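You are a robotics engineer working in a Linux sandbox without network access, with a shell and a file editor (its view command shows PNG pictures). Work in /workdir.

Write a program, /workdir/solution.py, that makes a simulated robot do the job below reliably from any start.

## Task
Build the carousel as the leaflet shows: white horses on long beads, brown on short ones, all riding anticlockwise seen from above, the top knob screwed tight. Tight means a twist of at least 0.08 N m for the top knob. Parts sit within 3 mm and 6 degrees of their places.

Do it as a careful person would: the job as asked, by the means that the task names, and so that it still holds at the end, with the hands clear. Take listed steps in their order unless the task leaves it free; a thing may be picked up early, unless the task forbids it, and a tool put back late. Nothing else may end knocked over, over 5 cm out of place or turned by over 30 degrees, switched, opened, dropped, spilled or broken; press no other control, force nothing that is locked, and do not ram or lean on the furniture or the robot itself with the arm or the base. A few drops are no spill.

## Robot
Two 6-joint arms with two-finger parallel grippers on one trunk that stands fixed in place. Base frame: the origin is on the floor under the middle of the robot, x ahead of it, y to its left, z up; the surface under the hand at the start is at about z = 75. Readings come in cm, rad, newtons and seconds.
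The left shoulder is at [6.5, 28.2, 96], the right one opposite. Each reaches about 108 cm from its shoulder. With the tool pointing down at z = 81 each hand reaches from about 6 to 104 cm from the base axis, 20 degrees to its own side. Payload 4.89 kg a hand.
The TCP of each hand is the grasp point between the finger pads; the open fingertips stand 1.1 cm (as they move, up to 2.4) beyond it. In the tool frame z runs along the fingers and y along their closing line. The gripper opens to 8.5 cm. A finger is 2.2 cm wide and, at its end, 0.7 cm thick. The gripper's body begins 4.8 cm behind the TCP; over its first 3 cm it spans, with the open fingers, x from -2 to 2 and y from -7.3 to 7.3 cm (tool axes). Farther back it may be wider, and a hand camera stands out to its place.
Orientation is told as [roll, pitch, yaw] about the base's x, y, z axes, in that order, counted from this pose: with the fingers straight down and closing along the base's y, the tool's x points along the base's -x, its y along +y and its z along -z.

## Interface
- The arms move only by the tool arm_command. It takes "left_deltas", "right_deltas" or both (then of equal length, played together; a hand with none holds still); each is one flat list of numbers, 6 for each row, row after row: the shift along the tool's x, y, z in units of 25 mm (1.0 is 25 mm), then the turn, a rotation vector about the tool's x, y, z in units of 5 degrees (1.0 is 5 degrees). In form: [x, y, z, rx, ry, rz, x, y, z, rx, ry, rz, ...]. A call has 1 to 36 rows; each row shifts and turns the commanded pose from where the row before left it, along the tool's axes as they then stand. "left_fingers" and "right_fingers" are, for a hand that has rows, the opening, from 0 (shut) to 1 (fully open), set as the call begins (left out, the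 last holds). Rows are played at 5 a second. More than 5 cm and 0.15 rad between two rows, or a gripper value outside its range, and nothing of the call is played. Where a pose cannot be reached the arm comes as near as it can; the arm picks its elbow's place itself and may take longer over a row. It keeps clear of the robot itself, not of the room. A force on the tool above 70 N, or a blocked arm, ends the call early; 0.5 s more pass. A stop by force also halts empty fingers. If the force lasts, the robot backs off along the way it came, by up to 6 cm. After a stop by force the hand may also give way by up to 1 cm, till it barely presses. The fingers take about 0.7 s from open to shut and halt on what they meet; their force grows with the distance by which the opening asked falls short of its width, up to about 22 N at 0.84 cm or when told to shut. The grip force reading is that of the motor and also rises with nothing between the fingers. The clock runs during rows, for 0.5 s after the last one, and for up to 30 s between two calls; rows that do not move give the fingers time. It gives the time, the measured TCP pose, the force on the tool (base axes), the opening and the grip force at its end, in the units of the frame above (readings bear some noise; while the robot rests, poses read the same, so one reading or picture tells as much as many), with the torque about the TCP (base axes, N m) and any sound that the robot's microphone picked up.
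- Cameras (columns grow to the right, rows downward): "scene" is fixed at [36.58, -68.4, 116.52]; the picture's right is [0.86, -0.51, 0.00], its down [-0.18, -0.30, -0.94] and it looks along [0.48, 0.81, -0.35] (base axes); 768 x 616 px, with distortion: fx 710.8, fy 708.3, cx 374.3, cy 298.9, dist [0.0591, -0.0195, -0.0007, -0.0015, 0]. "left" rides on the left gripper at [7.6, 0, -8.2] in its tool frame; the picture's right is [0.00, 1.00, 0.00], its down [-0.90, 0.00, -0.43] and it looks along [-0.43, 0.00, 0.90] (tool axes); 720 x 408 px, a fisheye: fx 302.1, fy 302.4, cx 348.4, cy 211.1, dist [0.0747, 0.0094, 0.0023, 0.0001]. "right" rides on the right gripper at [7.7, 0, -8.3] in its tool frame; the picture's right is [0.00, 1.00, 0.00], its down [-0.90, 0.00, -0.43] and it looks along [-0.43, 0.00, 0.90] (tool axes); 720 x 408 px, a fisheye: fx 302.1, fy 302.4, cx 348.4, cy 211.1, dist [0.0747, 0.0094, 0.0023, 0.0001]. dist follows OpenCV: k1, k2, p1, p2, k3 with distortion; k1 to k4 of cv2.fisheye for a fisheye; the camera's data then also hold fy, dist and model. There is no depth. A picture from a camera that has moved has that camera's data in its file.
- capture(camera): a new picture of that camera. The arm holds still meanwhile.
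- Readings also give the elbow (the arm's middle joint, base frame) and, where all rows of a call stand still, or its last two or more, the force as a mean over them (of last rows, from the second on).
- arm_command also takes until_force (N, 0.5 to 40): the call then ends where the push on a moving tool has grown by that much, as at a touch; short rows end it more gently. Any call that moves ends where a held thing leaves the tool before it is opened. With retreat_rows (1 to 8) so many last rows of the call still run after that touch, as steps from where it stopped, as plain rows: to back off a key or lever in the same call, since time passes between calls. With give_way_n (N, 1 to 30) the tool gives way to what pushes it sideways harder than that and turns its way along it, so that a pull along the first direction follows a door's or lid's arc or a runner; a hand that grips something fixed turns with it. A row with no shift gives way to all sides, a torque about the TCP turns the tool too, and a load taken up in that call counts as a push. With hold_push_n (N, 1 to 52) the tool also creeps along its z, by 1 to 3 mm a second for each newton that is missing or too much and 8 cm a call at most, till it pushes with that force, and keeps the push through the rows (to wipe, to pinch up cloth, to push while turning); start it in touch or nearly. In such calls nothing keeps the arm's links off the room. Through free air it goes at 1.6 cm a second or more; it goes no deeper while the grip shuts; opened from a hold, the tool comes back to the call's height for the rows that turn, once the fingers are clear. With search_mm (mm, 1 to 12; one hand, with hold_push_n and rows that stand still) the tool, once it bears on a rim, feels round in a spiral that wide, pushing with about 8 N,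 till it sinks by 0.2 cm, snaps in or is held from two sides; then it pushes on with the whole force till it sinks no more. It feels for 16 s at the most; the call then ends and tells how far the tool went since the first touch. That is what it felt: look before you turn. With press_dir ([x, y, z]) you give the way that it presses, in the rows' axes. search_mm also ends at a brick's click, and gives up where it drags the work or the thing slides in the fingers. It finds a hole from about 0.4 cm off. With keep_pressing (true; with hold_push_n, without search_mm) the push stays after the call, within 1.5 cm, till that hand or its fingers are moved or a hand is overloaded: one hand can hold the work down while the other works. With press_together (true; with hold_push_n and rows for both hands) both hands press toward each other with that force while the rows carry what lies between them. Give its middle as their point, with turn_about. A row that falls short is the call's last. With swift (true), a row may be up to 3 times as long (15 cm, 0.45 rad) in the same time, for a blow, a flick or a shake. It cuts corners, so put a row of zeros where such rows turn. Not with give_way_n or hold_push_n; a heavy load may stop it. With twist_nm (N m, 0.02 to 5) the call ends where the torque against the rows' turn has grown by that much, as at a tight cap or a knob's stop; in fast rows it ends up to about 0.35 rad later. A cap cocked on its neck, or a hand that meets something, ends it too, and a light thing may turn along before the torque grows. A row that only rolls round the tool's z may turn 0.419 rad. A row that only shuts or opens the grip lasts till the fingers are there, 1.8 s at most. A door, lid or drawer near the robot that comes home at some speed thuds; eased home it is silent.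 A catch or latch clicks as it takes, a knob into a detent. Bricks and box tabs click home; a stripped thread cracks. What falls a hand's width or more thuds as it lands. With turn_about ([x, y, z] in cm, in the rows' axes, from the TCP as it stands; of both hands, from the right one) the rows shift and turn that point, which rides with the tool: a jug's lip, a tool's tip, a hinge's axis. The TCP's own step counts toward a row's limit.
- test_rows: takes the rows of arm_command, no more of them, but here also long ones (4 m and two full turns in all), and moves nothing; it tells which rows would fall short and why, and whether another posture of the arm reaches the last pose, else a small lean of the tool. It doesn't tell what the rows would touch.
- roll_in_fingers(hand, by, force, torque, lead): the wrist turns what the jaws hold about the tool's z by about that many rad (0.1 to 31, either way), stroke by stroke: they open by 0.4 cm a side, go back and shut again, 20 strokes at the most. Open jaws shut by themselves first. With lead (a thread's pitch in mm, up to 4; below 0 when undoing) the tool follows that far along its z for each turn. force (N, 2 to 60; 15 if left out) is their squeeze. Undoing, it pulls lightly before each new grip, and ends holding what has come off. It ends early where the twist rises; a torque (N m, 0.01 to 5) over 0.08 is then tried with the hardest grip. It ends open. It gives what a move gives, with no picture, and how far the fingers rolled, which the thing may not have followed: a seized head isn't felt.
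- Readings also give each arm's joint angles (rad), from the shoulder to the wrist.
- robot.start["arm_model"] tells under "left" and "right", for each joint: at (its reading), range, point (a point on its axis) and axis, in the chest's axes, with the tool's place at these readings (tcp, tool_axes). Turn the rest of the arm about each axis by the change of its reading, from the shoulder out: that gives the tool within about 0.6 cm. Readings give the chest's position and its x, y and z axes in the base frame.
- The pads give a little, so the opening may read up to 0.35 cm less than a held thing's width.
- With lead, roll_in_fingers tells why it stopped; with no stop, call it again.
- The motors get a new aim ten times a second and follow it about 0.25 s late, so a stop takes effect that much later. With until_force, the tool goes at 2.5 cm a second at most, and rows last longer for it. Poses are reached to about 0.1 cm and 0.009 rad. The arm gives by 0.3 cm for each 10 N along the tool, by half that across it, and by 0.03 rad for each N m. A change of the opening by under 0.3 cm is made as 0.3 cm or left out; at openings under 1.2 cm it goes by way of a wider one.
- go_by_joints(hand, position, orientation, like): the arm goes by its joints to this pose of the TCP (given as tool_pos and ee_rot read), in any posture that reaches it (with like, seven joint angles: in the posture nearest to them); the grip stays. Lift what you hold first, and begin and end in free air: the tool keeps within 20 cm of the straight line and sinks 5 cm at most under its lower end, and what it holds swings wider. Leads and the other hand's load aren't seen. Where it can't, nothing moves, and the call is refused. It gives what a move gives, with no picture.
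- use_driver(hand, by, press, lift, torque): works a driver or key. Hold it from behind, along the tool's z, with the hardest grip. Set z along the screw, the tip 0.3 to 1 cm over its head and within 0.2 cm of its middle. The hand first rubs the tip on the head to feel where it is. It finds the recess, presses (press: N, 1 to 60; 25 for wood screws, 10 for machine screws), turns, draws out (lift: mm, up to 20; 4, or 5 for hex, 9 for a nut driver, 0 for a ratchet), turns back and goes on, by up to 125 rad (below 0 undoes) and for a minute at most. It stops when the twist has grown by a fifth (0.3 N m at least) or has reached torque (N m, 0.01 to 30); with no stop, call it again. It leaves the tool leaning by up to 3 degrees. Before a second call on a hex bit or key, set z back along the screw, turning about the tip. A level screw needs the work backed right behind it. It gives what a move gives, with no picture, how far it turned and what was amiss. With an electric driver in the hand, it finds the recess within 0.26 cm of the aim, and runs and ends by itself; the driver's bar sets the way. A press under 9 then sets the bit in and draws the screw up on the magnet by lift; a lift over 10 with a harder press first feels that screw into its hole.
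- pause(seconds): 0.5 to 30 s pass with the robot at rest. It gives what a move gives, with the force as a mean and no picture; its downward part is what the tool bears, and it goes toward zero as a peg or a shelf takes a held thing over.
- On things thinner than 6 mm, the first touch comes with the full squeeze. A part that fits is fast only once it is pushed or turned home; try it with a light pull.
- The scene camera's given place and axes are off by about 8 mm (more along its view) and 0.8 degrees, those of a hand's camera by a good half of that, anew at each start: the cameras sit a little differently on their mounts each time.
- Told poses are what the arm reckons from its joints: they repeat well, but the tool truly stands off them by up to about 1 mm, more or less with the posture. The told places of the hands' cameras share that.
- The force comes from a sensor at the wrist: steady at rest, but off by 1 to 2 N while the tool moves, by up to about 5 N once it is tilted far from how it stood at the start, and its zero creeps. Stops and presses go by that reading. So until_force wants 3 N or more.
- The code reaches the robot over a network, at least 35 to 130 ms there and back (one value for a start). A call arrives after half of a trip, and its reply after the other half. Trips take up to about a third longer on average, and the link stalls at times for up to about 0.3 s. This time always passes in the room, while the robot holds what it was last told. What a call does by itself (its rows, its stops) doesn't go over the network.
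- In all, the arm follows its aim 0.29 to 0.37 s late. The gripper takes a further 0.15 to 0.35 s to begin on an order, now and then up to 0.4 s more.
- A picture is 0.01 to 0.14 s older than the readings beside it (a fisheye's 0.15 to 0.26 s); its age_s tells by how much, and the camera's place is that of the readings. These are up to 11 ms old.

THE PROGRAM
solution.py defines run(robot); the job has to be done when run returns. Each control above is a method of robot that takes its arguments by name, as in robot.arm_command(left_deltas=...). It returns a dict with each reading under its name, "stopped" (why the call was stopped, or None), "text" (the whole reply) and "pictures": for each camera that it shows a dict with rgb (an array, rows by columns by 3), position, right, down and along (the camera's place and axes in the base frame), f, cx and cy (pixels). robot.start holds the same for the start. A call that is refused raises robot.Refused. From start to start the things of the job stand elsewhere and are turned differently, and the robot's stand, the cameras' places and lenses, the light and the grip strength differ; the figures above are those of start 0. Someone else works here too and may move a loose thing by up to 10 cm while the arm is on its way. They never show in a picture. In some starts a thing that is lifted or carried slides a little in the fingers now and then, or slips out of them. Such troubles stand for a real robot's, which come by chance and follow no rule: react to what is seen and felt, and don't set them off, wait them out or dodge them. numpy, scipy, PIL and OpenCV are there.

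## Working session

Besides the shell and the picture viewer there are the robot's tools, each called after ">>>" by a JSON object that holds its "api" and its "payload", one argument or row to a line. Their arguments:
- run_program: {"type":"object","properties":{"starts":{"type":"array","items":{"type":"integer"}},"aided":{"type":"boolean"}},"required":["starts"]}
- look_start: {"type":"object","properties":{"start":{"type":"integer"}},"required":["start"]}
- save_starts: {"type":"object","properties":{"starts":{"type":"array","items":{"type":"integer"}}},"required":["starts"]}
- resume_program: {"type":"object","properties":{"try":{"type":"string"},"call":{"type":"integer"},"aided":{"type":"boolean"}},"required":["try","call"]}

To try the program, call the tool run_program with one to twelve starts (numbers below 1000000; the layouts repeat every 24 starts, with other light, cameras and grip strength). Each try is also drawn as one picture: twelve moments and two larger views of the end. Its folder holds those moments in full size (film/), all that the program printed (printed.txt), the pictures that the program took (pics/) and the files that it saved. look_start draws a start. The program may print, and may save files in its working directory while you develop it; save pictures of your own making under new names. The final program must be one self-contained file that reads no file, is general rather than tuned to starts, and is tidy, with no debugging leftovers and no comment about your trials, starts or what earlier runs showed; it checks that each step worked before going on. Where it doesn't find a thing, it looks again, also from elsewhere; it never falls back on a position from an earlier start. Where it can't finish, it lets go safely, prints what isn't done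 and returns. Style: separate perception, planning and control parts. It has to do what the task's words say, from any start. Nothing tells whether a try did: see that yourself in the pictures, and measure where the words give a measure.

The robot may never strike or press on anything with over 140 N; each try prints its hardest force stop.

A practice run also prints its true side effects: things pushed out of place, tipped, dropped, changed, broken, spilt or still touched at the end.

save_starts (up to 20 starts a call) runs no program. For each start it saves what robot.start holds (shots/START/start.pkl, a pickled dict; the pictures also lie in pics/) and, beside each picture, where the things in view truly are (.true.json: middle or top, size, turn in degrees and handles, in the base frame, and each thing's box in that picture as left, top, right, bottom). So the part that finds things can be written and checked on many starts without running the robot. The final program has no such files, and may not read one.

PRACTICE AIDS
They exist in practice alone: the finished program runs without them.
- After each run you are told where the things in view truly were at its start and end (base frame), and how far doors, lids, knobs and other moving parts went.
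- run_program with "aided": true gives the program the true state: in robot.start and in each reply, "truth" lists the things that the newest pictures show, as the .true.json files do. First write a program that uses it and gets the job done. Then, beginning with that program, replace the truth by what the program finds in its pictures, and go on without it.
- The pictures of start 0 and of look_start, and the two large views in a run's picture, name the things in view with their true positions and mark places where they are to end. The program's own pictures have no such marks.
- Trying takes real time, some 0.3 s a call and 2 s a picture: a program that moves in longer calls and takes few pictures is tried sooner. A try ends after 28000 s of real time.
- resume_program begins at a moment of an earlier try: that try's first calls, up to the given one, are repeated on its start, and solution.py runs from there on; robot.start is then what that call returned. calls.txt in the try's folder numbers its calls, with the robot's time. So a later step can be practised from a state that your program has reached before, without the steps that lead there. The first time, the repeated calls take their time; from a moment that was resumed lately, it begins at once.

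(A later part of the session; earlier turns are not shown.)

```bash
cd /workdir; cat src/00_head.py src/10_geometry.py src/20_kit.py
```

```text
"""Build the toy carousel with two arms and their hand cameras. Lengths are in cm, angles in rad."""

import contextlib
import functools
import itertools
from dataclasses import dataclass, field

import cv2
import numpy as np
from scipy import ndimage
from scipy.optimize import least_squares
from scipy.spatial.transform import Rotation
# =============================================================================
# GEOMETRY: frames, the kinematics of the arms and the shape of the gripper
# =============================================================================

RANDOM = np.random.default_rng(0)
UP = np.array([0.0, 0.0, 1.0])
SIDES = {"left": 1, "right": -1}
TOOL_DOWN = np.diag([-1.0, 1.0, -1.0])

SHOULDER = np.array([6.0, 42.0, 96.0])
UPPER_ARM, FOREARM, WRIST_SIDE, WRIST_LINK, TOOL_LENGTH = 42.5, 39.2, 13.4, 10.0, 24.2
JOINT_LOW = np.array([-2.9, -1.6, 0.3, -1.1, 0.35, -3.02])
JOINT_HIGH = np.array([2.9, 1.9, 2.7, 4.7, 2.8, 3.02])
FULL_OPENING, PAD_HALF = 8.5, 1.1


def unit(v):
    return v / (np.linalg.norm(v, axis=-1, keepdims=True) + 1e-12)


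def wrap(angle, period=2 * np.pi):
    return (angle + period / 2) % period - period / 2


def frame(position=(0.0, 0.0, 0.0), rotation=np.eye(3)):
    """Homogeneous transforms; leading axes of the arguments broadcast."""
    position, rotation = np.asarray(position, float), np.asarray(rotation, float)
    out = np.zeros(np.broadcast_shapes(position.shape[:-1], rotation.shape[:-2]) + (4, 4))
    out[..., :3, :3], out[..., :3, 3], out[..., 3, 3] = rotation, position, 1.0
    return out


def origin(pose):
    return pose[..., :3, 3]


def axis(pose, index):
    return pose[..., :3, index]


def inverse(pose):
    back = np.swapaxes(pose[..., :3, :3], -1, -2)
    return frame(-(back @ pose[..., :3, 3:])[..., 0], back)


def apply(pose, points):
    """Points (n, 3) seen from the outer frame of one pose or of many."""
    return np.asarray(points, float) @ np.swapaxes(pose[..., :3, :3], -1, -2) + pose[..., None, :3, 3]


def shifted(pose, offset):
    return frame(origin(pose) + offset, pose[..., :3, :3])


def rotation_of(vector):
    vector = np.array(vector, float)
    return Rotation.from_rotvec(vector.reshape(-1, 3)).as_matrix().reshape(vector.shape + (3,))


def rotation_vector(rotation):
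    return Rotation.from_matrix(rotation.reshape(-1, 3, 3)).as_rotvec().reshape(rotation.shape[:-1])


def about(direction, angle):
    return rotation_of(np.multiply.outer(angle, np.asarray(direction, float)))


def turned(pose, centre, rotation):
    """The pose after a rotation, given in base axes, about a point."""
    return frame(centre - rotation @ centre, rotation) @ pose


def swing_between(a, b):
    """The least rotation that takes direction a to direction b."""
    normal = np.cross(a, b)
    return rotation_of(unit(normal) * np.arctan2(np.linalg.norm(normal), a @ b))


def bearing(vector):
    return np.arctan2(vector[..., 1], vector[..., 0])


def angle_between(a, b):
    return np.arccos(np.clip((unit(a) * unit(b)).sum(-1), -1.0, 1.0))


def tool_rotation(azimuth, tilt):
    """Fingers closing level, camera toward the azimuth; a positive tilt points the fingers that way."""
    return about(UP, azimuth) @ about((0, -1, 0), tilt) @ about(UP, np.pi) @ TOOL_DOWN


def arm_plane(side, first_joint):
    heading = -SIDES[side] * first_joint
    cos, sin, zero = np.cos(heading), np.sin(heading), np.zeros_like(heading)
    return np.stack([cos, sin, zero], -1), np.stack([-sin, cos, zero], -1) * SIDES[side]


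def joints_for(side, tool):
    """Joint angles (elbow up) for tool poses, and how far they stay inside their ranges."""
    sign = SIDES[side]
    along = axis(tool, 2)
    wrist = origin(tool) - TOOL_LENGTH * along - SHOULDER * (1, sign, 1)
    offset = np.arcsin(np.minimum(1.0, WRIST_SIDE / np.linalg.norm(wrist[..., :2], axis=-1)))
    q1 = -sign * bearing(wrist) - offset
    ahead, outward = arm_plane(side, q1)
    pitch = np.arctan2(-(along * ahead).sum(-1), -along[..., 2])
    reach = (wrist * ahead).sum(-1) - WRIST_LINK * np.cos(pitch)
    height = wrist[..., 2] + WRIST_LINK * np.sin(pitch)
    bend = (reach ** 2 + height ** 2 - UPPER_ARM ** 2 - FOREARM ** 2) / (2 * UPPER_ARM * FOREARM)
    q3 = np.arccos(np.clip(bend, -1.0, 1.0))
    q2 = np.arctan2(reach, height) - np.arctan2(FOREARM * np.sin(q3), UPPER_ARM + FOREARM * np.cos(q3))
    q5 = np.pi / 2 + np.arcsin(np.clip((along * outward).sum(-1), -1.0, 1.0))
    unrolled = np.sin(pitch)[..., None] * UP - np.cos(pitch)[..., None] * ahead
    q6 = -sign * np.arctan2((axis(tool, 0) * np.cross(along, unrolled)).sum(-1), (axis(tool, 0) * unrolled).sum(-1))
    joints = np.stack([q1, q2, q3, q2 + q3 - pitch, q5, q6], -1)
    return joints, np.minimum(joints - JOINT_LOW, JOINT_HIGH - joints).min(-1)


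def arm_chain(side, joints):
    """Tool poses for joint angles, and the links as (start, end, radius)."""
    q1, q2, q3, q4, q5, q6 = (joints[..., i:i + 1] for i in range(6))
    ahead, outward = arm_plane(side, q1[..., 0])
    shoulder = SHOULDER * (1, SIDES[side], 1) + 0 * ahead
    elbow = shoulder + UPPER_ARM * (np.sin(q2) * ahead + np.cos(q2) * UP)
    forearm_end = elbow + FOREARM * (np.sin(q2 + q3) * ahead + np.cos(q2 + q3) * UP)
    pitch = q2 + q3 - q4
    link = np.cos(pitch) * ahead - np.sin(pitch) * UP
    along = -(np.sin(pitch) * ahead + np.cos(pitch) * UP) * np.sin(q5) - outward * np.cos(q5)
    across = -link * np.cos(q6) + SIDES[side] * np.cross(along, link) * np.sin(q6)
    knee = forearm_end - WRIST_SIDE * outward
    wrist = knee + WRIST_LINK * link
    tool = frame(wrist + TOOL_LENGTH * along, np.stack([across, np.cross(along, across), along], -1))
    links = [(elbow - 13.8 * outward, elbow, 5.5), (elbow, forearm_end, 6.4),
             (forearm_end + 2 * outward, knee, 4.6), (knee - link, wrist + link, 4.6)]
    return tool, links


def spin_between(start, goal):
    return rotation_vector(goal[:3, :3] @ start[:3, :3].T)


def between(start, goal, share):
    """The pose, or the poses, a share of the straight way from start to goal."""
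    shift, spin = (np.multiply.outer(share, whole) for whole in (origin(goal) - origin(start), spin_between(start, goal)))
    return frame(origin(start) + shift, rotation_of(spin) @ start[:3, :3])


def straight(start, goal, step=4.0, turn=0.12):
    """Evenly spaced poses on the straight way from start (left out) to goal."""
    needed = max(np.linalg.norm(origin(goal) - origin(start)) / step, np.linalg.norm(spin_between(start, goal)) / turn)
    return between(start, goal, np.linspace(0, 1, 1 + max(1, int(np.ceil(needed))))[1:])


def circling(start, centre, angle, turn=0.06):
    """Poses that carry start round the vertical through centre."""
    count = max(1, int(np.ceil(abs(angle) / turn)))
    return turned(start, centre, about(UP, angle * np.arange(1, count + 1) / count))


def swinging(side, start, goal, step=4.0, turn=0.135):
    """Poses from start (left out) to goal with all joints moving evenly."""
    first, last = joints_for(side, start)[0], joints_for(side, goal)[0]
    fine = arm_chain(side, np.linspace(first, last, 41))[0]
    shifts = np.linalg.norm(np.diff(origin(fine), axis=0), axis=1)
    spins = np.linalg.norm(rotation_vector((inverse(fine[:-1]) @ fine[1:])[:, :3, :3]), axis=1)
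    count = max(1, int(np.ceil(40 * max(shifts.max() / step, spins.max() / turn))))
    return arm_chain(side, np.linspace(first, last, count + 1)[1:])[0]


def fingertip(opening):
    """How far the fingertips stand beyond the TCP."""
    return np.sqrt(5.71 ** 2 - (opening / 2 - 0.49) ** 2) - 3.2


def balls_along(start, end, radius, margin, half_width=0.0):
    """Balls (x, y, z, radius + margin) that fill a bar of the tool, which may be wide along x."""
    start, end = np.array(start, float), np.array(end, float)
    line = np.linspace(start, end, 2 + int(np.linalg.norm(end - start) / (0.45 + 0.6 * radius)))
    spread = max(0.0, half_width - radius)
    across = np.linspace(-spread, spread, 1 + int(np.ceil(2 * spread / (0.5 + 0.6 * radius))))
    return [(x + dx, y, z, radius + margin) for x, y, z in line for dx in across]


@functools.lru_cache(maxsize=64)
def gripper_balls(opening, leeway=0.0):
    half, tip = opening / 2, fingertip(opening)
    pin = (0, np.interp(opening, (2, 5), (5.9, 6.3)), np.interp(opening, (2, 5, 8.5), (-6.4, -7.2, -8.4)))
    finger = [(x, half + y, tip, 0.1) for x in (-PAD_HALF, PAD_HALF) for y in (0, 0.7)]
    finger += balls_along((0, half + 0.35, tip - 0.35), (0, half + 0.35, tip - 3.4), 0.35, 0.1, PAD_HALF)
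    finger += balls_along((0, half + 0.7, tip - 1.2), (0, half + 0.7, tip - 3.6), 0.6, 0.15)
    finger += balls_along((0, half + 0.9, tip - 4.45), (0, half + 2.3, tip - 4.45), 0.75, 0.2, 1.35)
    finger += balls_along((0, 1.27, -7.7), (0, half + 0.8, tip - 4.6), 0.6, 0.2, 1.95)
    finger += balls_along((0, half + 2.5, tip - 4.8), pin, 0.7, 0.25, 1.5)
    finger += balls_along(pin, (0, 3.5, -9.5), 1.3, 0.3)
    body = balls_along((0, -1.6, -5.6), (0, 1.6, -5.6), 0.8, 0.2, 1.6)
    body += balls_along((0, -2.4, -8.2), (0, 2.4, -8.2), 2.0, 0.3)
    body += balls_along((0, 0, -11.5), (0, 0, -24), 3.95, 0.4)
    body += balls_along((-4.3, 0, -9.3), (-4.3, 0, -10.8), 2.0, 0.3)
    body += balls_along((3.7, 0, -12), (7, 0, -10.5), 0.7, 0.2)
    body += balls_along((8.1, -0.7, -9.7), (8.1, 0.7, -9.7), 1.5, 0.3)
    body += [(x, y, z, 0.35) for x, z in ((8.8, -8.15), (6.2, -9.2), (7.6, -11.3), (9.9, -10.2)) for y in (-1.4, 0, 1.4)]
    finger = np.array(finger)
    return np.vstack([finger, finger * (1, -1, 1, 1), body]) - (0, 0, 0, leeway)
# =============================================================================
# THE KIT: shapes of the parts and of the board that they come on
# =============================================================================

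TABLE_TOP, BOARD_TOP = 75.0, 75.9
BOARD_LOW, BOARD_HIGH = np.array([-24.0, -40.0]), np.array([10.0, 40.0])
SPINDLE_TOP, SOCKET_FLOOR, SOCKET_TOP, POLE_PIVOT = 18.2, 0.8, 2.2, 0.7
SOCKETS = frame(rotation=about(UP, np.radians([0, 90, 180, 270]))) @ frame((5.2, 0, 0))


class Solid:
    """An anticlockwise profile, swept round z as (r, z) or, given a thickness, drawn out along y as (x, z)."""
    CELL = 0.02

    def __init__(self, colour, profile, thickness=None, at=(0, 0, 0)):
        self.colour, self.thickness, self.at = colour, thickness, np.array(at, float)
        self.profile = np.array(profile, float)
        self.corner, self.far_corner = self.profile.min(0) - self.CELL, self.profile.max(0) + self.CELL
        mask = np.zeros(((self.far_corner - self.corner) / self.CELL).astype(int)[::-1] + 2, np.uint8)
        cv2.fillPoly(mask, [np.round((self.profile - self.corner) / self.CELL).astype(np.int32)], 1)
        self.field = (ndimage.distance_transform_edt(1 - mask) - ndimage.distance_transform_edt(mask)).T * self.CELL
        self.corners = self.at + [(x, sign * (thickness / 2 if thickness else x), z) for x, z in self.profile for sign in (1, -1)]
        (x0, z0), (x1, z1) = self.profile.min(0), self.profile.max(0)
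        self.low = self.at + ((x0, -thickness / 2, z0) if thickness else (-x1, -x1, z0))
        self.high = self.at + ((x1, thickness / 2, z1) if thickness else (x1, x1, z1))

    def distance(self, points):
        x, y, z = np.moveaxis(points - self.at, -1, 0)
        flat = np.stack([x if self.thickness else np.hypot(x, y), z], -1)
        inner = np.clip(flat, self.corner, self.far_corner)
        cell = ((inner - self.corner) / self.CELL + 0.5).astype(int)
        depth = self.field[cell[..., 0], cell[..., 1]]
        beside = np.abs(y) - self.thickness / 2 if self.thickness else np.full(x.shape, -np.inf)
        outside = ((flat - inner) ** 2).sum(-1) + np.maximum(depth, 0) ** 2 + np.maximum(beside, 0) ** 2
        return np.sqrt(outside) + np.minimum(np.maximum(depth, beside), 0)

    def edges(self, eye, spacing):
        """Points where an outline may lie as seen from eye, with tangents and outward normals: (n, 3, 3)."""
        found = []
        lifted = np.insert(self.profile, 1, 0.0, axis=1)
        runs = np.roll(lifted, -1, 0) - lifted
        normals = unit(np.cross((0, 1, 0), runs))
        sideways = np.array([0.0, 1.0, 0.0])
        for start, run, normal, before in zip(lifted, runs, normals, np.roll(normals, 1, 0)):
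            count = int(np.ceil(np.linalg.norm(run) / spacing))
            line = start + run * (np.arange(count)[:, None] + 0.5) / count
            convex = before @ run < 0
            if self.thickness:
                found += [(p + side * self.thickness / 2, run, normal + side) for side in (sideways, -sideways) for p in line]
                ys = np.linspace(-0.35, 0.35, 1 + int(self.thickness / spacing)) * self.thickness
                found += [(start + y * sideways, sideways, normal + before) for y in ys if convex]
                continue
            if convex and start[0] > 0:
                turns = about(UP, np.linspace(0, 2 * np.pi, int(np.clip(6.3 * start[0] / spacing, 14, 90)), endpoint=False))
                found += list(np.array([start, sideways, normal + before]) @ turns.transpose(0, 2, 1))
            view = eye - self.at
            grazing = (normal @ start - normal[2] * view[2]) / (normal[0] * np.hypot(*view[:2]) + 1e-9)
            if normal[0] > 0.1 and abs(run[2]) > 0.25 and abs(grazing) < 1:
                for turn in about(UP, bearing(view) + np.arccos(grazing) * np.array([1, -1])):
                    found += [np.array([p, run, normal]) @ turn.T for p in line]
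        found = np.array(found)
        found[:, 0] += self.at
        return found


def tube(colour, bore, radius, bottom, top, chamfer=0.0, at=(0, 0, 0)):
    rim = [(radius, bottom), (radius, top)]
    if chamfer:
        rim = [(radius - chamfer, bottom), (radius, bottom + chamfer), (radius, top - chamfer), (radius - chamfer, top)]
    return Solid(colour, [(bore, bottom), *rim, (bore, top)], at=at)


def horse(colour):
    rear = [(-2.22, 0), (-1.5, 0), (-1.15, 1.5), (-0.44, 1.5), (-0.44, 3.3), (-1.8, 3.45), (-2.22, 3.4)]
    front = [(0.44, 1.5), (1.15, 1.5), (1.4, 0), (2.1, 0), (2.2, 3.0), (2.4, 4.0), (3.2, 3.9), (3.2, 4.4),
             (2.3, 5.2), (2.0, 5.6), (1.67, 5.2), (1.35, 3.93), (0.8, 3.3), (0.44, 3.3)]
    flank = [(-0.6, 1.5), (0.6, 1.5), (0.6, 3.3), (-0.6, 3.3)]
    tail = [(-2.9, 1.25), (-2.43, 2.3), (-2.1, 3.4), (-2.62, 3.25), (-2.92, 2.1)]
    return ([Solid(colour, rear, 1.5), Solid(colour, front, 1.5)]
            + [Solid(colour, plate, 0.3, (0, y, 0)) for plate in (flank, tail) for y in (-0.6, 0.6)])


@dataclass
class Pinch:
    """A way to hold a part: the point between the pads and the part's width there."""
    centre: tuple
    width: float
    closing: tuple = None       # None: any line across a round part
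    floor: float = 0.0          # the pads stay above this height on the part
    depth: float = 1.0          # from the fingertips to the centre
    cost: float = 0.0


@dataclass(eq=False)
class Kind:
    """A shape with z along its hole and the origin at its foot."""
    name: str
    solids: list
    pinches: list = field(default_factory=list)
    count: int = 1
    period: float = 0.0         # the turn about z that leaves it looking the same; 0 if any does
    reversible: bool = False    # the same either way up
    tumbles: tuple = ((np.pi / 2, 0, 0),)   # the rotations into its other stances, those that lay it flat first

    def __post_init__(self):
        self.low, self.high = np.min([s.low for s in self.solids], 0), np.max([s.high for s in self.solids], 0)
        self.middle, self.height = (self.low + self.high) / 2, self.high[2]
        self.radius = np.linalg.norm(self.high - self.middle)
        self.colour, self.round = self.solids[0].colour, not self.solids[0].thickness

    def distance(self, points):
        return np.min([solid.distance(points) for solid in self.solids], 0)

    def skin(self):
        """Points strewn over the surface."""
        points = RANDOM.uniform(self.low - 0.05, self.high + 0.05, (60000, 3))
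        return points[np.abs(self.distance(points)) < 0.04][:900]

    def resting(self, step):
        """Poses, a step of yaw apart, in which the part can rest on level ground with its middle over the origin."""
        stances = [(frame(-self.middle * (1, 1, 0)), self.period or step)]
        for tumble in self.tumbles:
            lying = frame(rotation=rotation_of(tumble)) @ frame(-self.middle)
            lowest = min(apply(lying, solid.corners)[:, 2].min() for solid in self.solids)
            stances.append((shifted(lying, -lowest * UP), np.pi if self.reversible else 2 * np.pi))
        return np.concatenate([frame(rotation=about(UP, np.arange(0, span - 1e-6, step))) @ pose for pose, span in stances])

    def turn_between(self, a, b):
        """How far two poses differ in rotation, leaving out turns that change nothing."""
        tilt = angle_between(axis(a, 2), axis(b, 2))
        spin = bearing(b[:3, :3].T @ swing_between(axis(a, 2), axis(b, 2)) @ axis(a, 0))
        return max(min(tilt, np.pi - tilt) if self.reversible else tilt, abs(wrap(spin, self.period)) if self.period else 0)


HORSE_PINCHES = [Pinch((-0.35, 0, 1.1), 5.1, closing=(1, 0, 0), depth=0.1), Pinch((0, 0, 2.4), 1.5, closing=(0, 1, 0))]
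HORSE_TUMBLES = ((np.pi / 2, 0, 0), (-np.pi / 2, 0, 0), (0, 1.3, 0), (0, -1.69, 0), (0, -2.67, 0))
BASE = Kind("base", [tube("blue", 0, 6.0, 0, 1.85), tube("wood", 0, 0.5, 2.0, 17.1),
                     tube("steel", 0, 0.3, 17.0, SPINDLE_TOP, 0.1)], tumbles=())
DECK = Kind("deck", [tube("yellow", 0.56, 7.5, 0, SOCKET_FLOOR), tube("yellow", 0.56, 1.6, 0.5, 3.4)]
            + [tube("wood", 0.44, 0.9, SOCKET_FLOOR, SOCKET_TOP, at=at) for at in origin(SOCKETS)],
            [Pinch((0, 0, 2.4), 3.2, floor=0.9)], period=np.pi / 2, tumbles=())
COLUMN = Kind("column", [tube("teal", 0.58, 1.35, 0, 8.4)], [Pinch((0, 0, 4.2), 2.7), Pinch((0, 0, 6.8), 2.7)],
              reversible=True)
POLE = Kind("pole", [tube("gold", 0, 0.4, 0, 10.6, 0.08)], count=4, reversible=True,
            pinches=[Pinch((0, 0, 5.0), 0.8), Pinch((0, 0, 7.0), 0.8, cost=0.3), Pinch((0, 0, 9.2), 0.8, cost=0.8)])
LONG_BEAD = Kind("long bead", [tube("red", 0.48, 0.885, 0, 3.0, 0.11)], [Pinch((0, 0, 1.8), 1.8)], count=2, reversible=True)
SHORT_BEAD = Kind("short bead", [tube("purple", 0.48, 0.885, 0, 1.4, 0.11)], [Pinch((0, 0, 0.9), 1.8)], count=2, reversible=True)
WHITE_HORSE = Kind("white horse", horse("white"), HORSE_PINCHES, count=2, period=2 * np.pi, tumbles=HORSE_TUMBLES)
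BROWN_HORSE = Kind("brown horse", horse("brown"), HORSE_PINCHES, count=2, period=2 * np.pi, tumbles=HORSE_TUMBLES)
CANOPY = Kind("canopy", [Solid("striped", [(1.4, 0), (7.7, 0), (7.7, 1.33), (1.4, 2.85)]),
                         tube("wood", 0.56, 1.4, 1.2, 4.35)], [Pinch((0, 0, 3.7), 2.8, floor=2.8)], tumbles=())
KNOB = Kind("knob", [Solid("gold", [(0, 0), (0.9, 0), (0.9, 1.0), (1.4, 1.5), (1.4, 2.5), (0.15, 3.8), (0, 3.8)])],
            [Pinch((0, 0, 2.0), 2.8)])
LOOSE_KINDS = [DECK, CANOPY, COLUMN, POLE, WHITE_HORSE, BROWN_HORSE, KNOB, LONG_BEAD, SHORT_BEAD]

OUTLINE = Kind("finished carousel", [tube("yellow", 0, 7.5, 2.2, 14.2), tube("wood", 0, 1.4, 0, SPINDLE_TOP)])
HOLDER = Kind("pole holder", [tube("wood", 0.44, 1.0, 0, 1.8)])
STOP = Kind("stop", [tube("wood", 0, 0.6, 0, 1.3)])
PEG = Kind("peg", [tube("wood", 0, 0.4, 0, 0.9)])
RAILS = Kind("rails", [Solid("wood", [(x, 0), (x + 0.6, 0), (x + 0.6, 0.6), (x, 0.6)], 4.5) for x in (-1.4, 0.8)])
SHEET = Kind("sheet", [Solid("white", [(0, -0.55), (0.26, -0.7), (14.9, 25.15), (14.64, 25.3)], 42)])
LEAFLET = Kind("leaflet on its stand", [Solid("white", [(-0.1, -1), (16, -1), (16, 25.5), (14.6, 25.5), (-0.1, -0.5)], 43)])
FIXTURES = ([(HOLDER, -11, y) for y in (10, 15, 20, 25)] + [(PEG, -11, y) for y in (31, -10, -15, -20, -25)]
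            + [(STOP, x, y) for x in (-4.8, 4.8) for y in (-4.8, 4.8)]
            + [(RAILS, x, y) for x in (-3.1, 5.0) for y in (-13, 13)] + [(LEAFLET, 15, 0)])


@dataclass
class Mating:
    """How a part goes on. Heights are above the base's foot."""
    seat: float             # of the part's foot when it is home
    entry: float            # where it meets the spindle, a socket or a pole
    mouth: float = 0.0      # the lower end of its hole, above its own foot
    lead: float = 0.7       # how far it goes in before it is surely guided
    tilts: tuple = (25, 62)  # of the tool, in degrees: the camera sees down the hole and the hand clears the shaft


MATINGS = {
    DECK: Mating(2.2, SPINDLE_TOP, lead=1.8, tilts=(48, 62)),
    COLUMN: Mating(5.6, SPINDLE_TOP, lead=1.8, tilts=(28, 62)),
    POLE: Mating(3.0, 4.4, tilts=(14, 62)),
    LONG_BEAD: Mating(4.4, 13.6, tilts=(36, 62)),
    SHORT_BEAD: Mating(4.4, 13.6, tilts=(36, 62)),
    WHITE_HORSE: Mating(5.9, 13.6, mouth=1.5, tilts=(36, 62)),
    BROWN_HORSE: Mating(4.3, 13.6, mouth=1.5, tilts=(36, 62)),
    CANOPY: Mating(12.8, SPINDLE_TOP, mouth=1.2, lead=1.8),
    KNOB: Mating(17.9, SPINDLE_TOP, lead=0.45),
}
STACKS = [(POLE, LONG_BEAD, WHITE_HORSE), (POLE, SHORT_BEAD, BROWN_HORSE)] * 2
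HORSE_LAG = 0.028       # the share of the deck's turn that a horse, loose on its pole, doesn't follow


@dataclass(eq=False)
class Thing:
    kind: Kind
    pose: np.ndarray
    loose: bool = True

    @property
    def middle(self):
        return apply(self.pose, [self.kind.middle])[0]

    @property
    def upright(self):
        return self.pose[2, 2] > 0.9

    @property
    def overturned(self):
        return self.pose[2, 2] < -0.5 and not self.kind.round

    def distance(self, points):
        return self.kind.distance(apply(inverse(self.pose), points))


class World:
    """What is known of the table: the board's place, every thing's pose and how far the carousel is built."""

    def __init__(self, base):
        self.board, self.base = base, Thing(BASE, base, loose=False)
        self.things = [self.base] + [Thing(kind, base @ frame((x, y, 0)), loose=False) for kind, x, y in FIXTURES]
        self.carousel, self.stacks = [self.base], [[] for _ in SOCKETS]
        self.turn_to_come = 0.0

    @property
    def centre(self):
        return origin(self.base.pose)

    @property
    def deck(self):
        return self.of(DECK, loose=False)[0]

    def of(self, kind, loose=True):
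        return [t for t in self.things if t.kind is kind and t.loose == loose]

    def socket(self, index):
        """A socket's place at the height of the base's foot, with x pointing outward."""
        return shifted(self.deck.pose @ SOCKETS[index], UP * (BOARD_TOP - self.deck.pose[2, 3]))

    def seat(self, kind, socket=None):
        """The pose of a part that is home; at a socket it will face anticlockwise once the deck has made its turn."""
        foot = self.base.pose if socket is None else self.socket(socket)
        return foot @ frame(MATINGS[kind].seat * UP, about(UP, np.pi / 2 + HORSE_LAG * self.turn_to_come))

    def mount(self, thing, socket):
        thing.loose = False
        self.carousel.append(thing)
        if socket is not None:
            self.stacks[socket].append(thing)

    def unmount(self, thing, socket):
        thing.loose = True
        self.carousel.remove(thing)
        if socket is not None:
            self.stacks[socket].remove(thing)

    def move_carousel(self, shift=(0, 0, 0), turn=0.0):
        motion = shifted(turned(np.eye(4), self.centre, about(UP, turn)), np.multiply(shift, (1, 1, 0)))
        for thing in self.carousel:
            thing.pose = motion @ thing.pose @ frame(rotation=about(UP, 0.0 if thing.kind.round else -HORSE_LAG * turn))
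        self.turn_to_come -= turn

    @contextlib.contextmanager
    def turned_by(self, turn):
        """For a while, the world as it would be after a turn of the deck."""
        self.move_carousel(turn=turn)
        yield
        self.move_carousel(turn=-turn)

    def off_board(self, points):
        """Signed level distance of points from the board's outline."""
        local = apply(inverse(self.board), points)[..., :2]
        return np.maximum(BOARD_LOW - local, local - BOARD_HIGH).max(-1)

    def ground(self, points):
        """The height of what a loose part would rest on at these points."""
        radius, top = (7.5, MATINGS[DECK].seat + SOCKET_FLOOR) if self.of(DECK, loose=False) else (6.0, 1.85)
        on_carousel = np.linalg.norm((points - self.centre)[..., :2], axis=-1) < radius
        return np.where(self.off_board(points) < 0, BOARD_TOP + top * on_carousel, TABLE_TOP)

    def settled(self, thing):
        """The pose next to a thing's own in which it rests level on the ground."""
        poses = thing.kind.resting(np.pi / 2)
        rest, rotation = poses[np.argmax(poses[:, 2, :3] @ thing.pose[2, :3])], thing.pose[:3, :3]
        top = rest[2, :3] if thing.upright or not thing.kind.round else unit(thing.pose[2, :3] * (1, 1, 0))
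        middle = thing.middle * (1, 1, 0) + UP * (self.ground(thing.middle[None])[0] + apply(rest, [thing.kind.middle])[0, 2])
        rotation = swing_between(rotation @ top, UP) @ rotation
        return frame(middle - rotation @ thing.kind.middle, rotation)
```

```bash
cd /workdir; cat src/30_camera.py src/35_fit.py
```

```text
# =============================================================================
# PERCEPTION: pictures, the camera's mount and colours
# =============================================================================

LENS_RADIUS = 365
GLARE = 226                 # from this pixel value on, white things lose their tint
WORK_AREA = np.stack(np.meshgrid(np.arange(64, 97, 0.7), np.arange(-36, 37, 0.7), [BOARD_TOP]), -1).reshape(-1, 3)
COLOURS = {  # ranges of hue (degrees), saturation and brightness
    "blue": ((112, 134), (0.5, 9), (-9, 9)),
    "teal": ((148, 166), (0.65, 9), (-9, 9)),
    "purple": ((30, 56), (0.3, 9), (-9, 9)),
    "red": ((-39, -25), (0.7, 9), (-9, 9)),
    "brown": ((-58, -46), (0.45, 1.0), (-9, -0.35)),
    "wood": ((-72, -58), (0.3, 0.75), (-0.65, 9)),
    "gold": ((-78, -63), (0.7, 9), (-9, 9)),
    "yellow": ((-87, -79), (1.0, 9), (-9, 9)),
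    "white": ((-90, -50), (0.095, 0.2), (-0.3, 9)),
    "steel": ((-180, 180), (0.001, 0.3), (-9, 9)),
}


class View:
    """A picture of a hand's fisheye camera, with the pose of the hand that took it."""

    def __init__(self, picture, tool, opening, mount=np.eye(4)):
        self.rgb, self.tool, self.opening = np.asarray(picture["rgb"]), tool, opening
        self.focal, self.centre = np.array([picture["f"], picture["fy"]]), np.array([picture["cx"], picture["cy"]])
        self.lens = np.r_[1.0, picture["dist"][:4]]
        axes = Rotation.from_matrix(np.stack([picture["right"], picture["down"], picture["along"]], 1))
        self.told = frame(picture["position"], axes.as_matrix())
        self.camera = self.told @ mount
        self.gripper = gripper_balls(opening)
        self.gripper = self.gripper[self.gripper[:, 0] < 2.5]
        self.shades = {}

    @property
    def eye(self):
        return origin(self.camera)

    def bent(self, angle):
        return angle * np.polynomial.polynomial.polyval(angle ** 2, self.lens)

    def project(self, points):
        local = (points - self.eye) @ self.camera[:3, :3]
        across = np.hypot(local[..., 0], local[..., 1]) + 1e-9
        scale = self.bent(np.arctan2(across, local[..., 2])) / across
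        return self.centre + self.focal * local[..., :2] * scale[..., None]

    def local_rays(self, pixels):
        flat = (pixels - self.centre) / self.focal
        angles = np.linspace(0, 1.6, 2000)
        angle = np.interp(np.linalg.norm(flat, axis=-1), self.bent(angles), angles)[..., None]
        return np.concatenate([unit(flat) * np.sin(angle), np.cos(angle)], -1)

    def in_frame(self, pixels):
        inside = ((pixels > 1) & (pixels < np.array(self.rgb.shape[1::-1]) - 2)).all(-1)
        return inside & (np.linalg.norm(pixels - self.centre, axis=-1) < LENS_RADIUS)

    def behind_fingers(self, points):
        """Which of the points (n, 3) the hand hides."""
        centres = apply(self.tool, self.gripper[:, :3]) - self.eye
        reach = np.linalg.norm(points - self.eye, axis=1)[:, None]
        along = np.minimum(unit(points - self.eye) @ centres.T, reach)
        gaps = (centres ** 2).sum(1) - 2 * along * (unit(points - self.eye) @ centres.T) + along ** 2
        return (gaps < self.gripper[:, 3] ** 2).any(1)

    def clear(self):
        """Mask of the pixels that show the room and not the hand or the lens's rim."""
        pixels = np.stack(np.meshgrid(np.arange(self.rgb.shape[1]), np.arange(self.rgb.shape[0])), -1)
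        mask = self.in_frame(pixels).astype(np.uint8)
        centres = apply(self.tool, self.gripper[:, :3])
        sizes = 1.15 * self.focal[0] * self.gripper[:, 3] / np.linalg.norm(centres - self.eye, axis=1)
        for (u, v), size in zip(np.clip(self.project(centres), -2000, 2000), sizes):
            cv2.circle(mask, (int(u), int(v)), int(size + 1), 0, -1)
        return mask

    def lookup(self, points):
        """Flat indices of the pixels nearest to points, and which of them are in clear view."""
        pixels = np.clip(self.project(points) + 0.5, 0, np.array(self.rgb.shape[1::-1]) - 1).astype(np.int32)
        index = pixels[..., 1] * self.rgb.shape[1] + pixels[..., 0]
        return index, self.clear.ravel()[index] > 0

    def tints(self):
        """Brightness, red-green and blue-yellow of each pixel, as log ratios to the board's colour."""
        logs = np.log(cv2.GaussianBlur(self.rgb.astype(np.float32), (0, 0), 0.8) + 12)
        tints = logs @ np.array([[1 / 3, 1, -0.5], [1 / 3, -1, -0.5], [1 / 3, 0, 1]], np.float32)
        index, seen = self.lookup(WORK_AREA)
        values = tints.reshape(-1, 3)[index[seen]] if seen.sum() > 50 else tints[self.clear > 0]
        trials = values[::len(values) // 200 + 1]
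        near = (np.abs(trials[:, None] - values[None, ::4]) < (0.25, 0.05, 0.05)).all(2)
        greyness = np.exp(-np.maximum(0, -0.25 - trials[:, 2]) * 5 - np.maximum(0, -0.1 - trials[:, 1]) * 20)
        return tints - np.median(values[::4][near[np.argmax(near.sum(1) * greyness)]], axis=0)

    def shade(self, colour):
        """How well each pixel matches a colour, from 0 to 1."""
        if colour == "striped":
            return np.maximum(self.shade("red"), self.shade("white"))
        if colour not in self.shades:
            self.shades = dict(list(self.shades.items())[-2:])
            brightness, a, b = np.moveaxis(self.tints, -1, 0)
            saturation = np.hypot(a, b) + 1e-3
            hues, saturations, brightnesses = COLOURS[colour]
            ramps = ((np.degrees(np.arctan2(b, a)), hues, 2.5 + 1.5 / saturation),
                     (np.log(saturation), np.log(saturations, dtype=np.float32), 0.45), (brightness, brightnesses, 0.25))
            self.shades[colour] = np.prod([np.clip(1 + np.minimum(value - low, high - value) / soft, 0, 1)
                                           for value, (low, high), soft in ramps], 0)
            if colour == "white":
                glare = np.clip((self.rgb.mean(2, dtype=np.float32) - GLARE) / 14, 0, 1)
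                self.shades[colour] = np.maximum(self.shades[colour], glare)
        return self.shades[colour]

    def slopes(self):
        smooth = cv2.GaussianBlur(self.rgb.astype(np.float32), (0, 0), 0.6)
        return cv2.Scharr(smooth, -1, 1, 0, scale=1 / 32), cv2.Scharr(smooth, -1, 0, 1, scale=1 / 32)


def find_mount(views):
    """How a camera truly sits against its told pose, from features matched between its pictures."""
    features = []
    for view in views:
        grey = cv2.createCLAHE(2.0, (6, 4)).apply(cv2.cvtColor(view.rgb, cv2.COLOR_RGB2GRAY))
        sift = cv2.SIFT_create(1500, contrastThreshold=0.02, enable_precise_upscale=True)
        points, marks = sift.detectAndCompute(grey, cv2.erode(view.clear, np.ones((25, 25), np.uint8)))
        features.append((view.local_rays(np.array([p.pt for p in points])), np.sqrt(marks / marks.sum(1, keepdims=True))))
    pairs, rays = [], []
    for i, j in itertools.combinations(range(len(views)), 2):
        likeness = features[i][1] @ features[j][1].T
        best, ranked = likeness.argmax(1), np.sort(likeness, 1)
        good = (likeness.argmax(0)[best] == np.arange(len(best))) & (1 - ranked[:, -1] < 0.7 * (1 - ranked[:, -2]))
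        pairs += [(i, j)] * good.sum()
        rays += list(zip(features[i][0][good], features[j][0][best[good]]))
    pairs, rays, told = np.array(pairs), np.array(rays), np.array([view.told for view in views])

    def mount(x):
        return frame(x[:3], rotation_of(x[3:]))

    def misses(x):
        cameras = (told @ mount(x))[pairs]
        lines = np.einsum("nkij,nkj->nki", cameras[..., :3, :3], rays)
        normals = np.cross((origin(cameras[:, 1]) - origin(cameras[:, 0]))[:, None], lines)
        return views[0].focal[0] * (normals[:, 0] * lines[:, 1]).sum(1) / np.sqrt((normals ** 2).sum((1, 2)))

    x, usual = np.zeros(6), np.repeat([1.0, 0.02], 3)
    for scale, cut in ((3, 15), (1, 4), (0.4, 2)):
        kept = np.abs(misses(x)) < cut
        x = least_squares(lambda x: np.r_[misses(x)[kept], 0.4 * x / usual], x, loss="cauchy", f_scale=scale, x_scale=usual).x
    return mount(x)
# =============================================================================
# PERCEPTION: fitting a part's shape to the edges in pictures
# =============================================================================

def pierced(solids, pose, eye, points, near, far, depth):
    """Which rays from eye through points go deeper than depth into a solid, between near and far beyond the points."""
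    points, eye = apply(inverse(pose), points), apply(inverse(pose), [eye])
    rays = unit(points - eye) + 1e-9
    hit = np.zeros(len(points), bool)
    for solid in solids:
        ends = np.sort([(solid.low - points) / rays, (solid.high - points) / rays], axis=0)
        first, last = np.maximum(ends[0].max(1), near), np.minimum(ends[1].min(1), far)
        rows = np.nonzero((first < last) & ~hit)[0]
        if len(rows):
            steps = np.linspace(first[rows], last[rows], 3 + min(int((last - first)[rows].max() / 0.12), 60), axis=1)
            hit[rows] = (solid.distance(points[rows, None] + steps[..., None] * rays[rows, None]) < -depth).any(1)
    return hit


def unhidden(view, thing, points, others):
    """Which points of a thing are in the picture, with neither the hand nor another thing before them."""
    seen = view.in_frame(view.project(points)) & ~view.behind_fingers(points)
    for other in others:
        lines = np.array([thing.middle, other.middle]) - view.eye
        cones = np.arcsin(np.minimum(1.0, (thing.kind.radius, other.kind.radius) / np.linalg.norm(lines, axis=1)))
        if other is not thing and seen.any() and (angle_between(*lines) < cones.sum() or cones.max() > 1.5):
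            reach = np.linalg.norm(points[seen] - view.eye, axis=1)
            seen[seen] = ~pierced(other.kind.solids, other.pose, view.eye, points[seen], -reach, -0.3, -0.03)
    return seen


@dataclass
class Trace:
    """Places on a part's edges as one view shows them, each with the nearby edges of the picture."""
    pixels: np.ndarray
    normals: np.ndarray
    outer: np.ndarray       # on the outline against another colour
    levers: np.ndarray      # pixels along the normal for each unit of the pose's six freedoms
    offsets: np.ndarray     # of the picture's edges along the normal
    weights: np.ndarray


def visible_edges(view, thing, others):
    """Points, tangents and outward directions of the edges in view; their colours, and which are outlines."""
    eye = apply(inverse(thing.pose), [view.eye])[0]
    spacing = 3.5 * np.linalg.norm(eye - thing.kind.middle) / view.focal[0]
    parts = [solid.edges(eye, spacing) for solid in thing.kind.solids]
    colours = np.repeat([solid.colour for solid in thing.kind.solids], [len(part) for part in parts])
    edges = np.concatenate(parts)
    points, tangents, outward = apply(thing.pose, edges[:, 0]), *(unit(edges[:, i]) @ thing.pose[:3, :3].T for i in (1, 2))
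    across = np.cross(tangents, unit(points - view.eye))
    seen = (np.linalg.norm(across, axis=1) > 0.3) & unhidden(view, thing, points, others)
    across = unit(across) * np.sign((across * outward).sum(1))[:, None]
    seen[seen] = ~pierced(thing.kind.solids, thing.pose, view.eye, points[seen], -99, -0.1, 0.035)
    outer = seen.copy()
    for colour in set(colours):
        alike, rows = [s for s in thing.kind.solids if s.colour == colour], np.nonzero(seen & (colours == colour))[0]
        beside = edges[rows, 0] + 0.2 * unit(edges[rows, 2])
        seen[rows] = np.min([solid.distance(beside) for solid in alike], 0) > 0.16
        close, far = (pierced(alike, thing.pose, view.eye, points[rows] + gap * across[rows], -99, 99, 0.0)
                      for gap in (0.035, 0.7 * spacing))
        outer[rows] = ~far
        seen[rows] &= far | ~close
    return points[seen], across[seen], colours[seen], outer[seen]


def trace(view, thing, others, pivot, spread, wide):
    points, across, colours, outer = visible_edges(view, thing, others)
    if len(points) < 4:
        return None
    pixels = view.project(points)
    rates = (view.project(points[:, None] + 0.01 * np.eye(3)) - pixels[:, None]) / 0.01
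    tangents = unit(np.einsum("ni,nij->nj", np.cross(across, points - view.eye), rates))
    normals = tangents[:, ::-1] * (1, -1)
    normals *= np.sign(np.einsum("ni,nij,nj->n", across, rates, normals))[:, None]
    pull = np.einsum("nij,nj->ni", rates, normals)
    levers = np.c_[pull @ pivot[:3, :3], np.cross(points - origin(pivot), pull) @ pivot[:3, :3]] * spread

    reach = int(np.clip(2.7 * np.linalg.norm(levers, axis=1).max() * wide, 3, 50)) + 3
    steps = np.arange(-reach, reach + 0.1, 0.5)
    spots = (pixels[:, None] + steps[:, None] * normals[:, None]).astype(np.float32)
    slopes = np.stack([cv2.remap(image, spots, None, cv2.INTER_CUBIC) for image in view.slopes], -1)
    steep, askew = (((slopes * way[:, None, None]).sum(-1) ** 2).sum(-1) for way in (normals, tangents))
    slope = np.sqrt(steep)
    shade = np.zeros_like(slope)
    for colour in set(colours):
        shade[colours == colour] = cv2.remap(view.shade(colour), spots[colours == colour], None, cv2.INTER_LINEAR)
    inside = np.maximum(np.roll(shade, 3, 1), np.roll(shade, 6, 1))
    outside = np.minimum(np.roll(shade, -4, 1), np.roll(shade, -7, 1))
    fitting = np.where(outer[:, None], (0.12 + 0.88 * inside) * (1 - 0.6 * outside), 0.05 + 0.45 * np.maximum(inside, outside))
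    before, after = np.roll(slope, 1, 1), np.roll(slope, -1, 1)
    peak = (slope > before) & (slope >= after) & (np.abs(steps) <= reach - 3)
    weights = peak * fitting * steep / (steep + 25) * np.clip(1.2 - 2 * askew / (steep + 1), 0, 1)
    offsets = steps + 0.25 * (after - before) / np.maximum(2 * slope - before - after, 1e-6)
    best = np.argsort(-weights, 1)[:, :6]
    return Trace(pixels, normals, outer, levers, np.take_along_axis(offsets, best, 1), np.take_along_axis(weights, best, 1))


def best_shift(traces, start, wide):
    """The change of pose, in units of its spread, that lays the traces best on the picture's edges."""
    levers, offsets, weights = (np.concatenate([getattr(t, name) for t in traces]) for name in ("levers", "offsets", "weights"))
    worth = min(1.0, 80 / len(levers))

    def matches(shifts, blur, rows=slice(None)):
        return weights[rows] * np.exp(-0.5 * ((offsets[rows] - ((shifts - start) @ levers[rows].T)[..., None]) / blur) ** 2)

    def scores(shifts, blur, rows=slice(None)):
        return matches(shifts, blur, rows).max(2).mean(1) * len(levers) * worth - 0.5 * (shifts ** 2).sum(1)

    blur, shifts = 1.3, start[None]
    if wide:
        blur = max(1.3, 0.3 * np.median(np.linalg.norm(levers, axis=1)))
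        trials = 1.2 * RANDOM.normal(size=(900, 6)) * np.abs(levers).any(0)
        shifts = np.vstack([start, trials[np.argsort(-scores(trials, blur, slice(None, None, len(levers) // 200 + 1)))[:12]]])
    for blur in np.geomspace(blur, 0.7, 10):
        shares = matches(shifts, blur)
        shares *= worth / blur ** 2 / (0.35 + shares.sum(2, keepdims=True))
        stiffness = np.einsum("sn,ni,nj->sij", shares.sum(2), levers, levers, optimize=True) + np.eye(6)
        pull = (shares * (offsets + (levers @ start)[:, None])).sum(2) @ levers
        shifts = np.linalg.solve(stiffness, pull[..., None])[..., 0]
    return shifts[np.argmax(scores(shifts, 0.9))]


@dataclass
class Fit:
    pose: np.ndarray
    support: float = 0.0    # share of the part's visible edges that the pictures bear out
    seen: float = 0.0       # how much of its edges is in view

    def __str__(self):  # DEV
        return f"[sup {self.support:.2f} n {self.seen:.0f}]"  # DEV


def fit(thing, views, others, pivot, spread):
    """The pose near the thing's own that suits the views; spread is its freedom along and about the pivot's axes."""
    trial, shift = Thing(thing.kind, thing.pose), np.zeros(6)
    others = [other for other in others if other is not thing]
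    for wide in (True, False, False):
        traces = [t for t in (trace(view, trial, others, pivot, spread, wide) for view in views) if t]
        if not traces:
            return Fit(thing.pose)
        last, shift = shift, best_shift(traces, shift, wide)
        trial.pose = pivot @ frame((shift * spread)[:3], rotation_of((shift * spread)[3:])) @ inverse(pivot) @ thing.pose
        if not wide and max(np.abs(t.levers @ (shift - last)).max() for t in traces) < 0.7:
            break
    outer = np.concatenate([t.outer for t in traces])
    misses = np.concatenate([t.offsets - (t.levers @ (shift - last))[:, None] for t in traces])
    strengths = np.minimum(1.0, np.concatenate([t.weights for t in traces]) / np.where(outer, 0.5, 0.25)[:, None])
    hits, counts = (strengths * np.exp(-(misses / 1.3) ** 4)).max(1), np.where(outer, 1.0, 0.5)
    return Fit(trial.pose, hits @ counts / (counts.sum() + 2), counts.sum())
```

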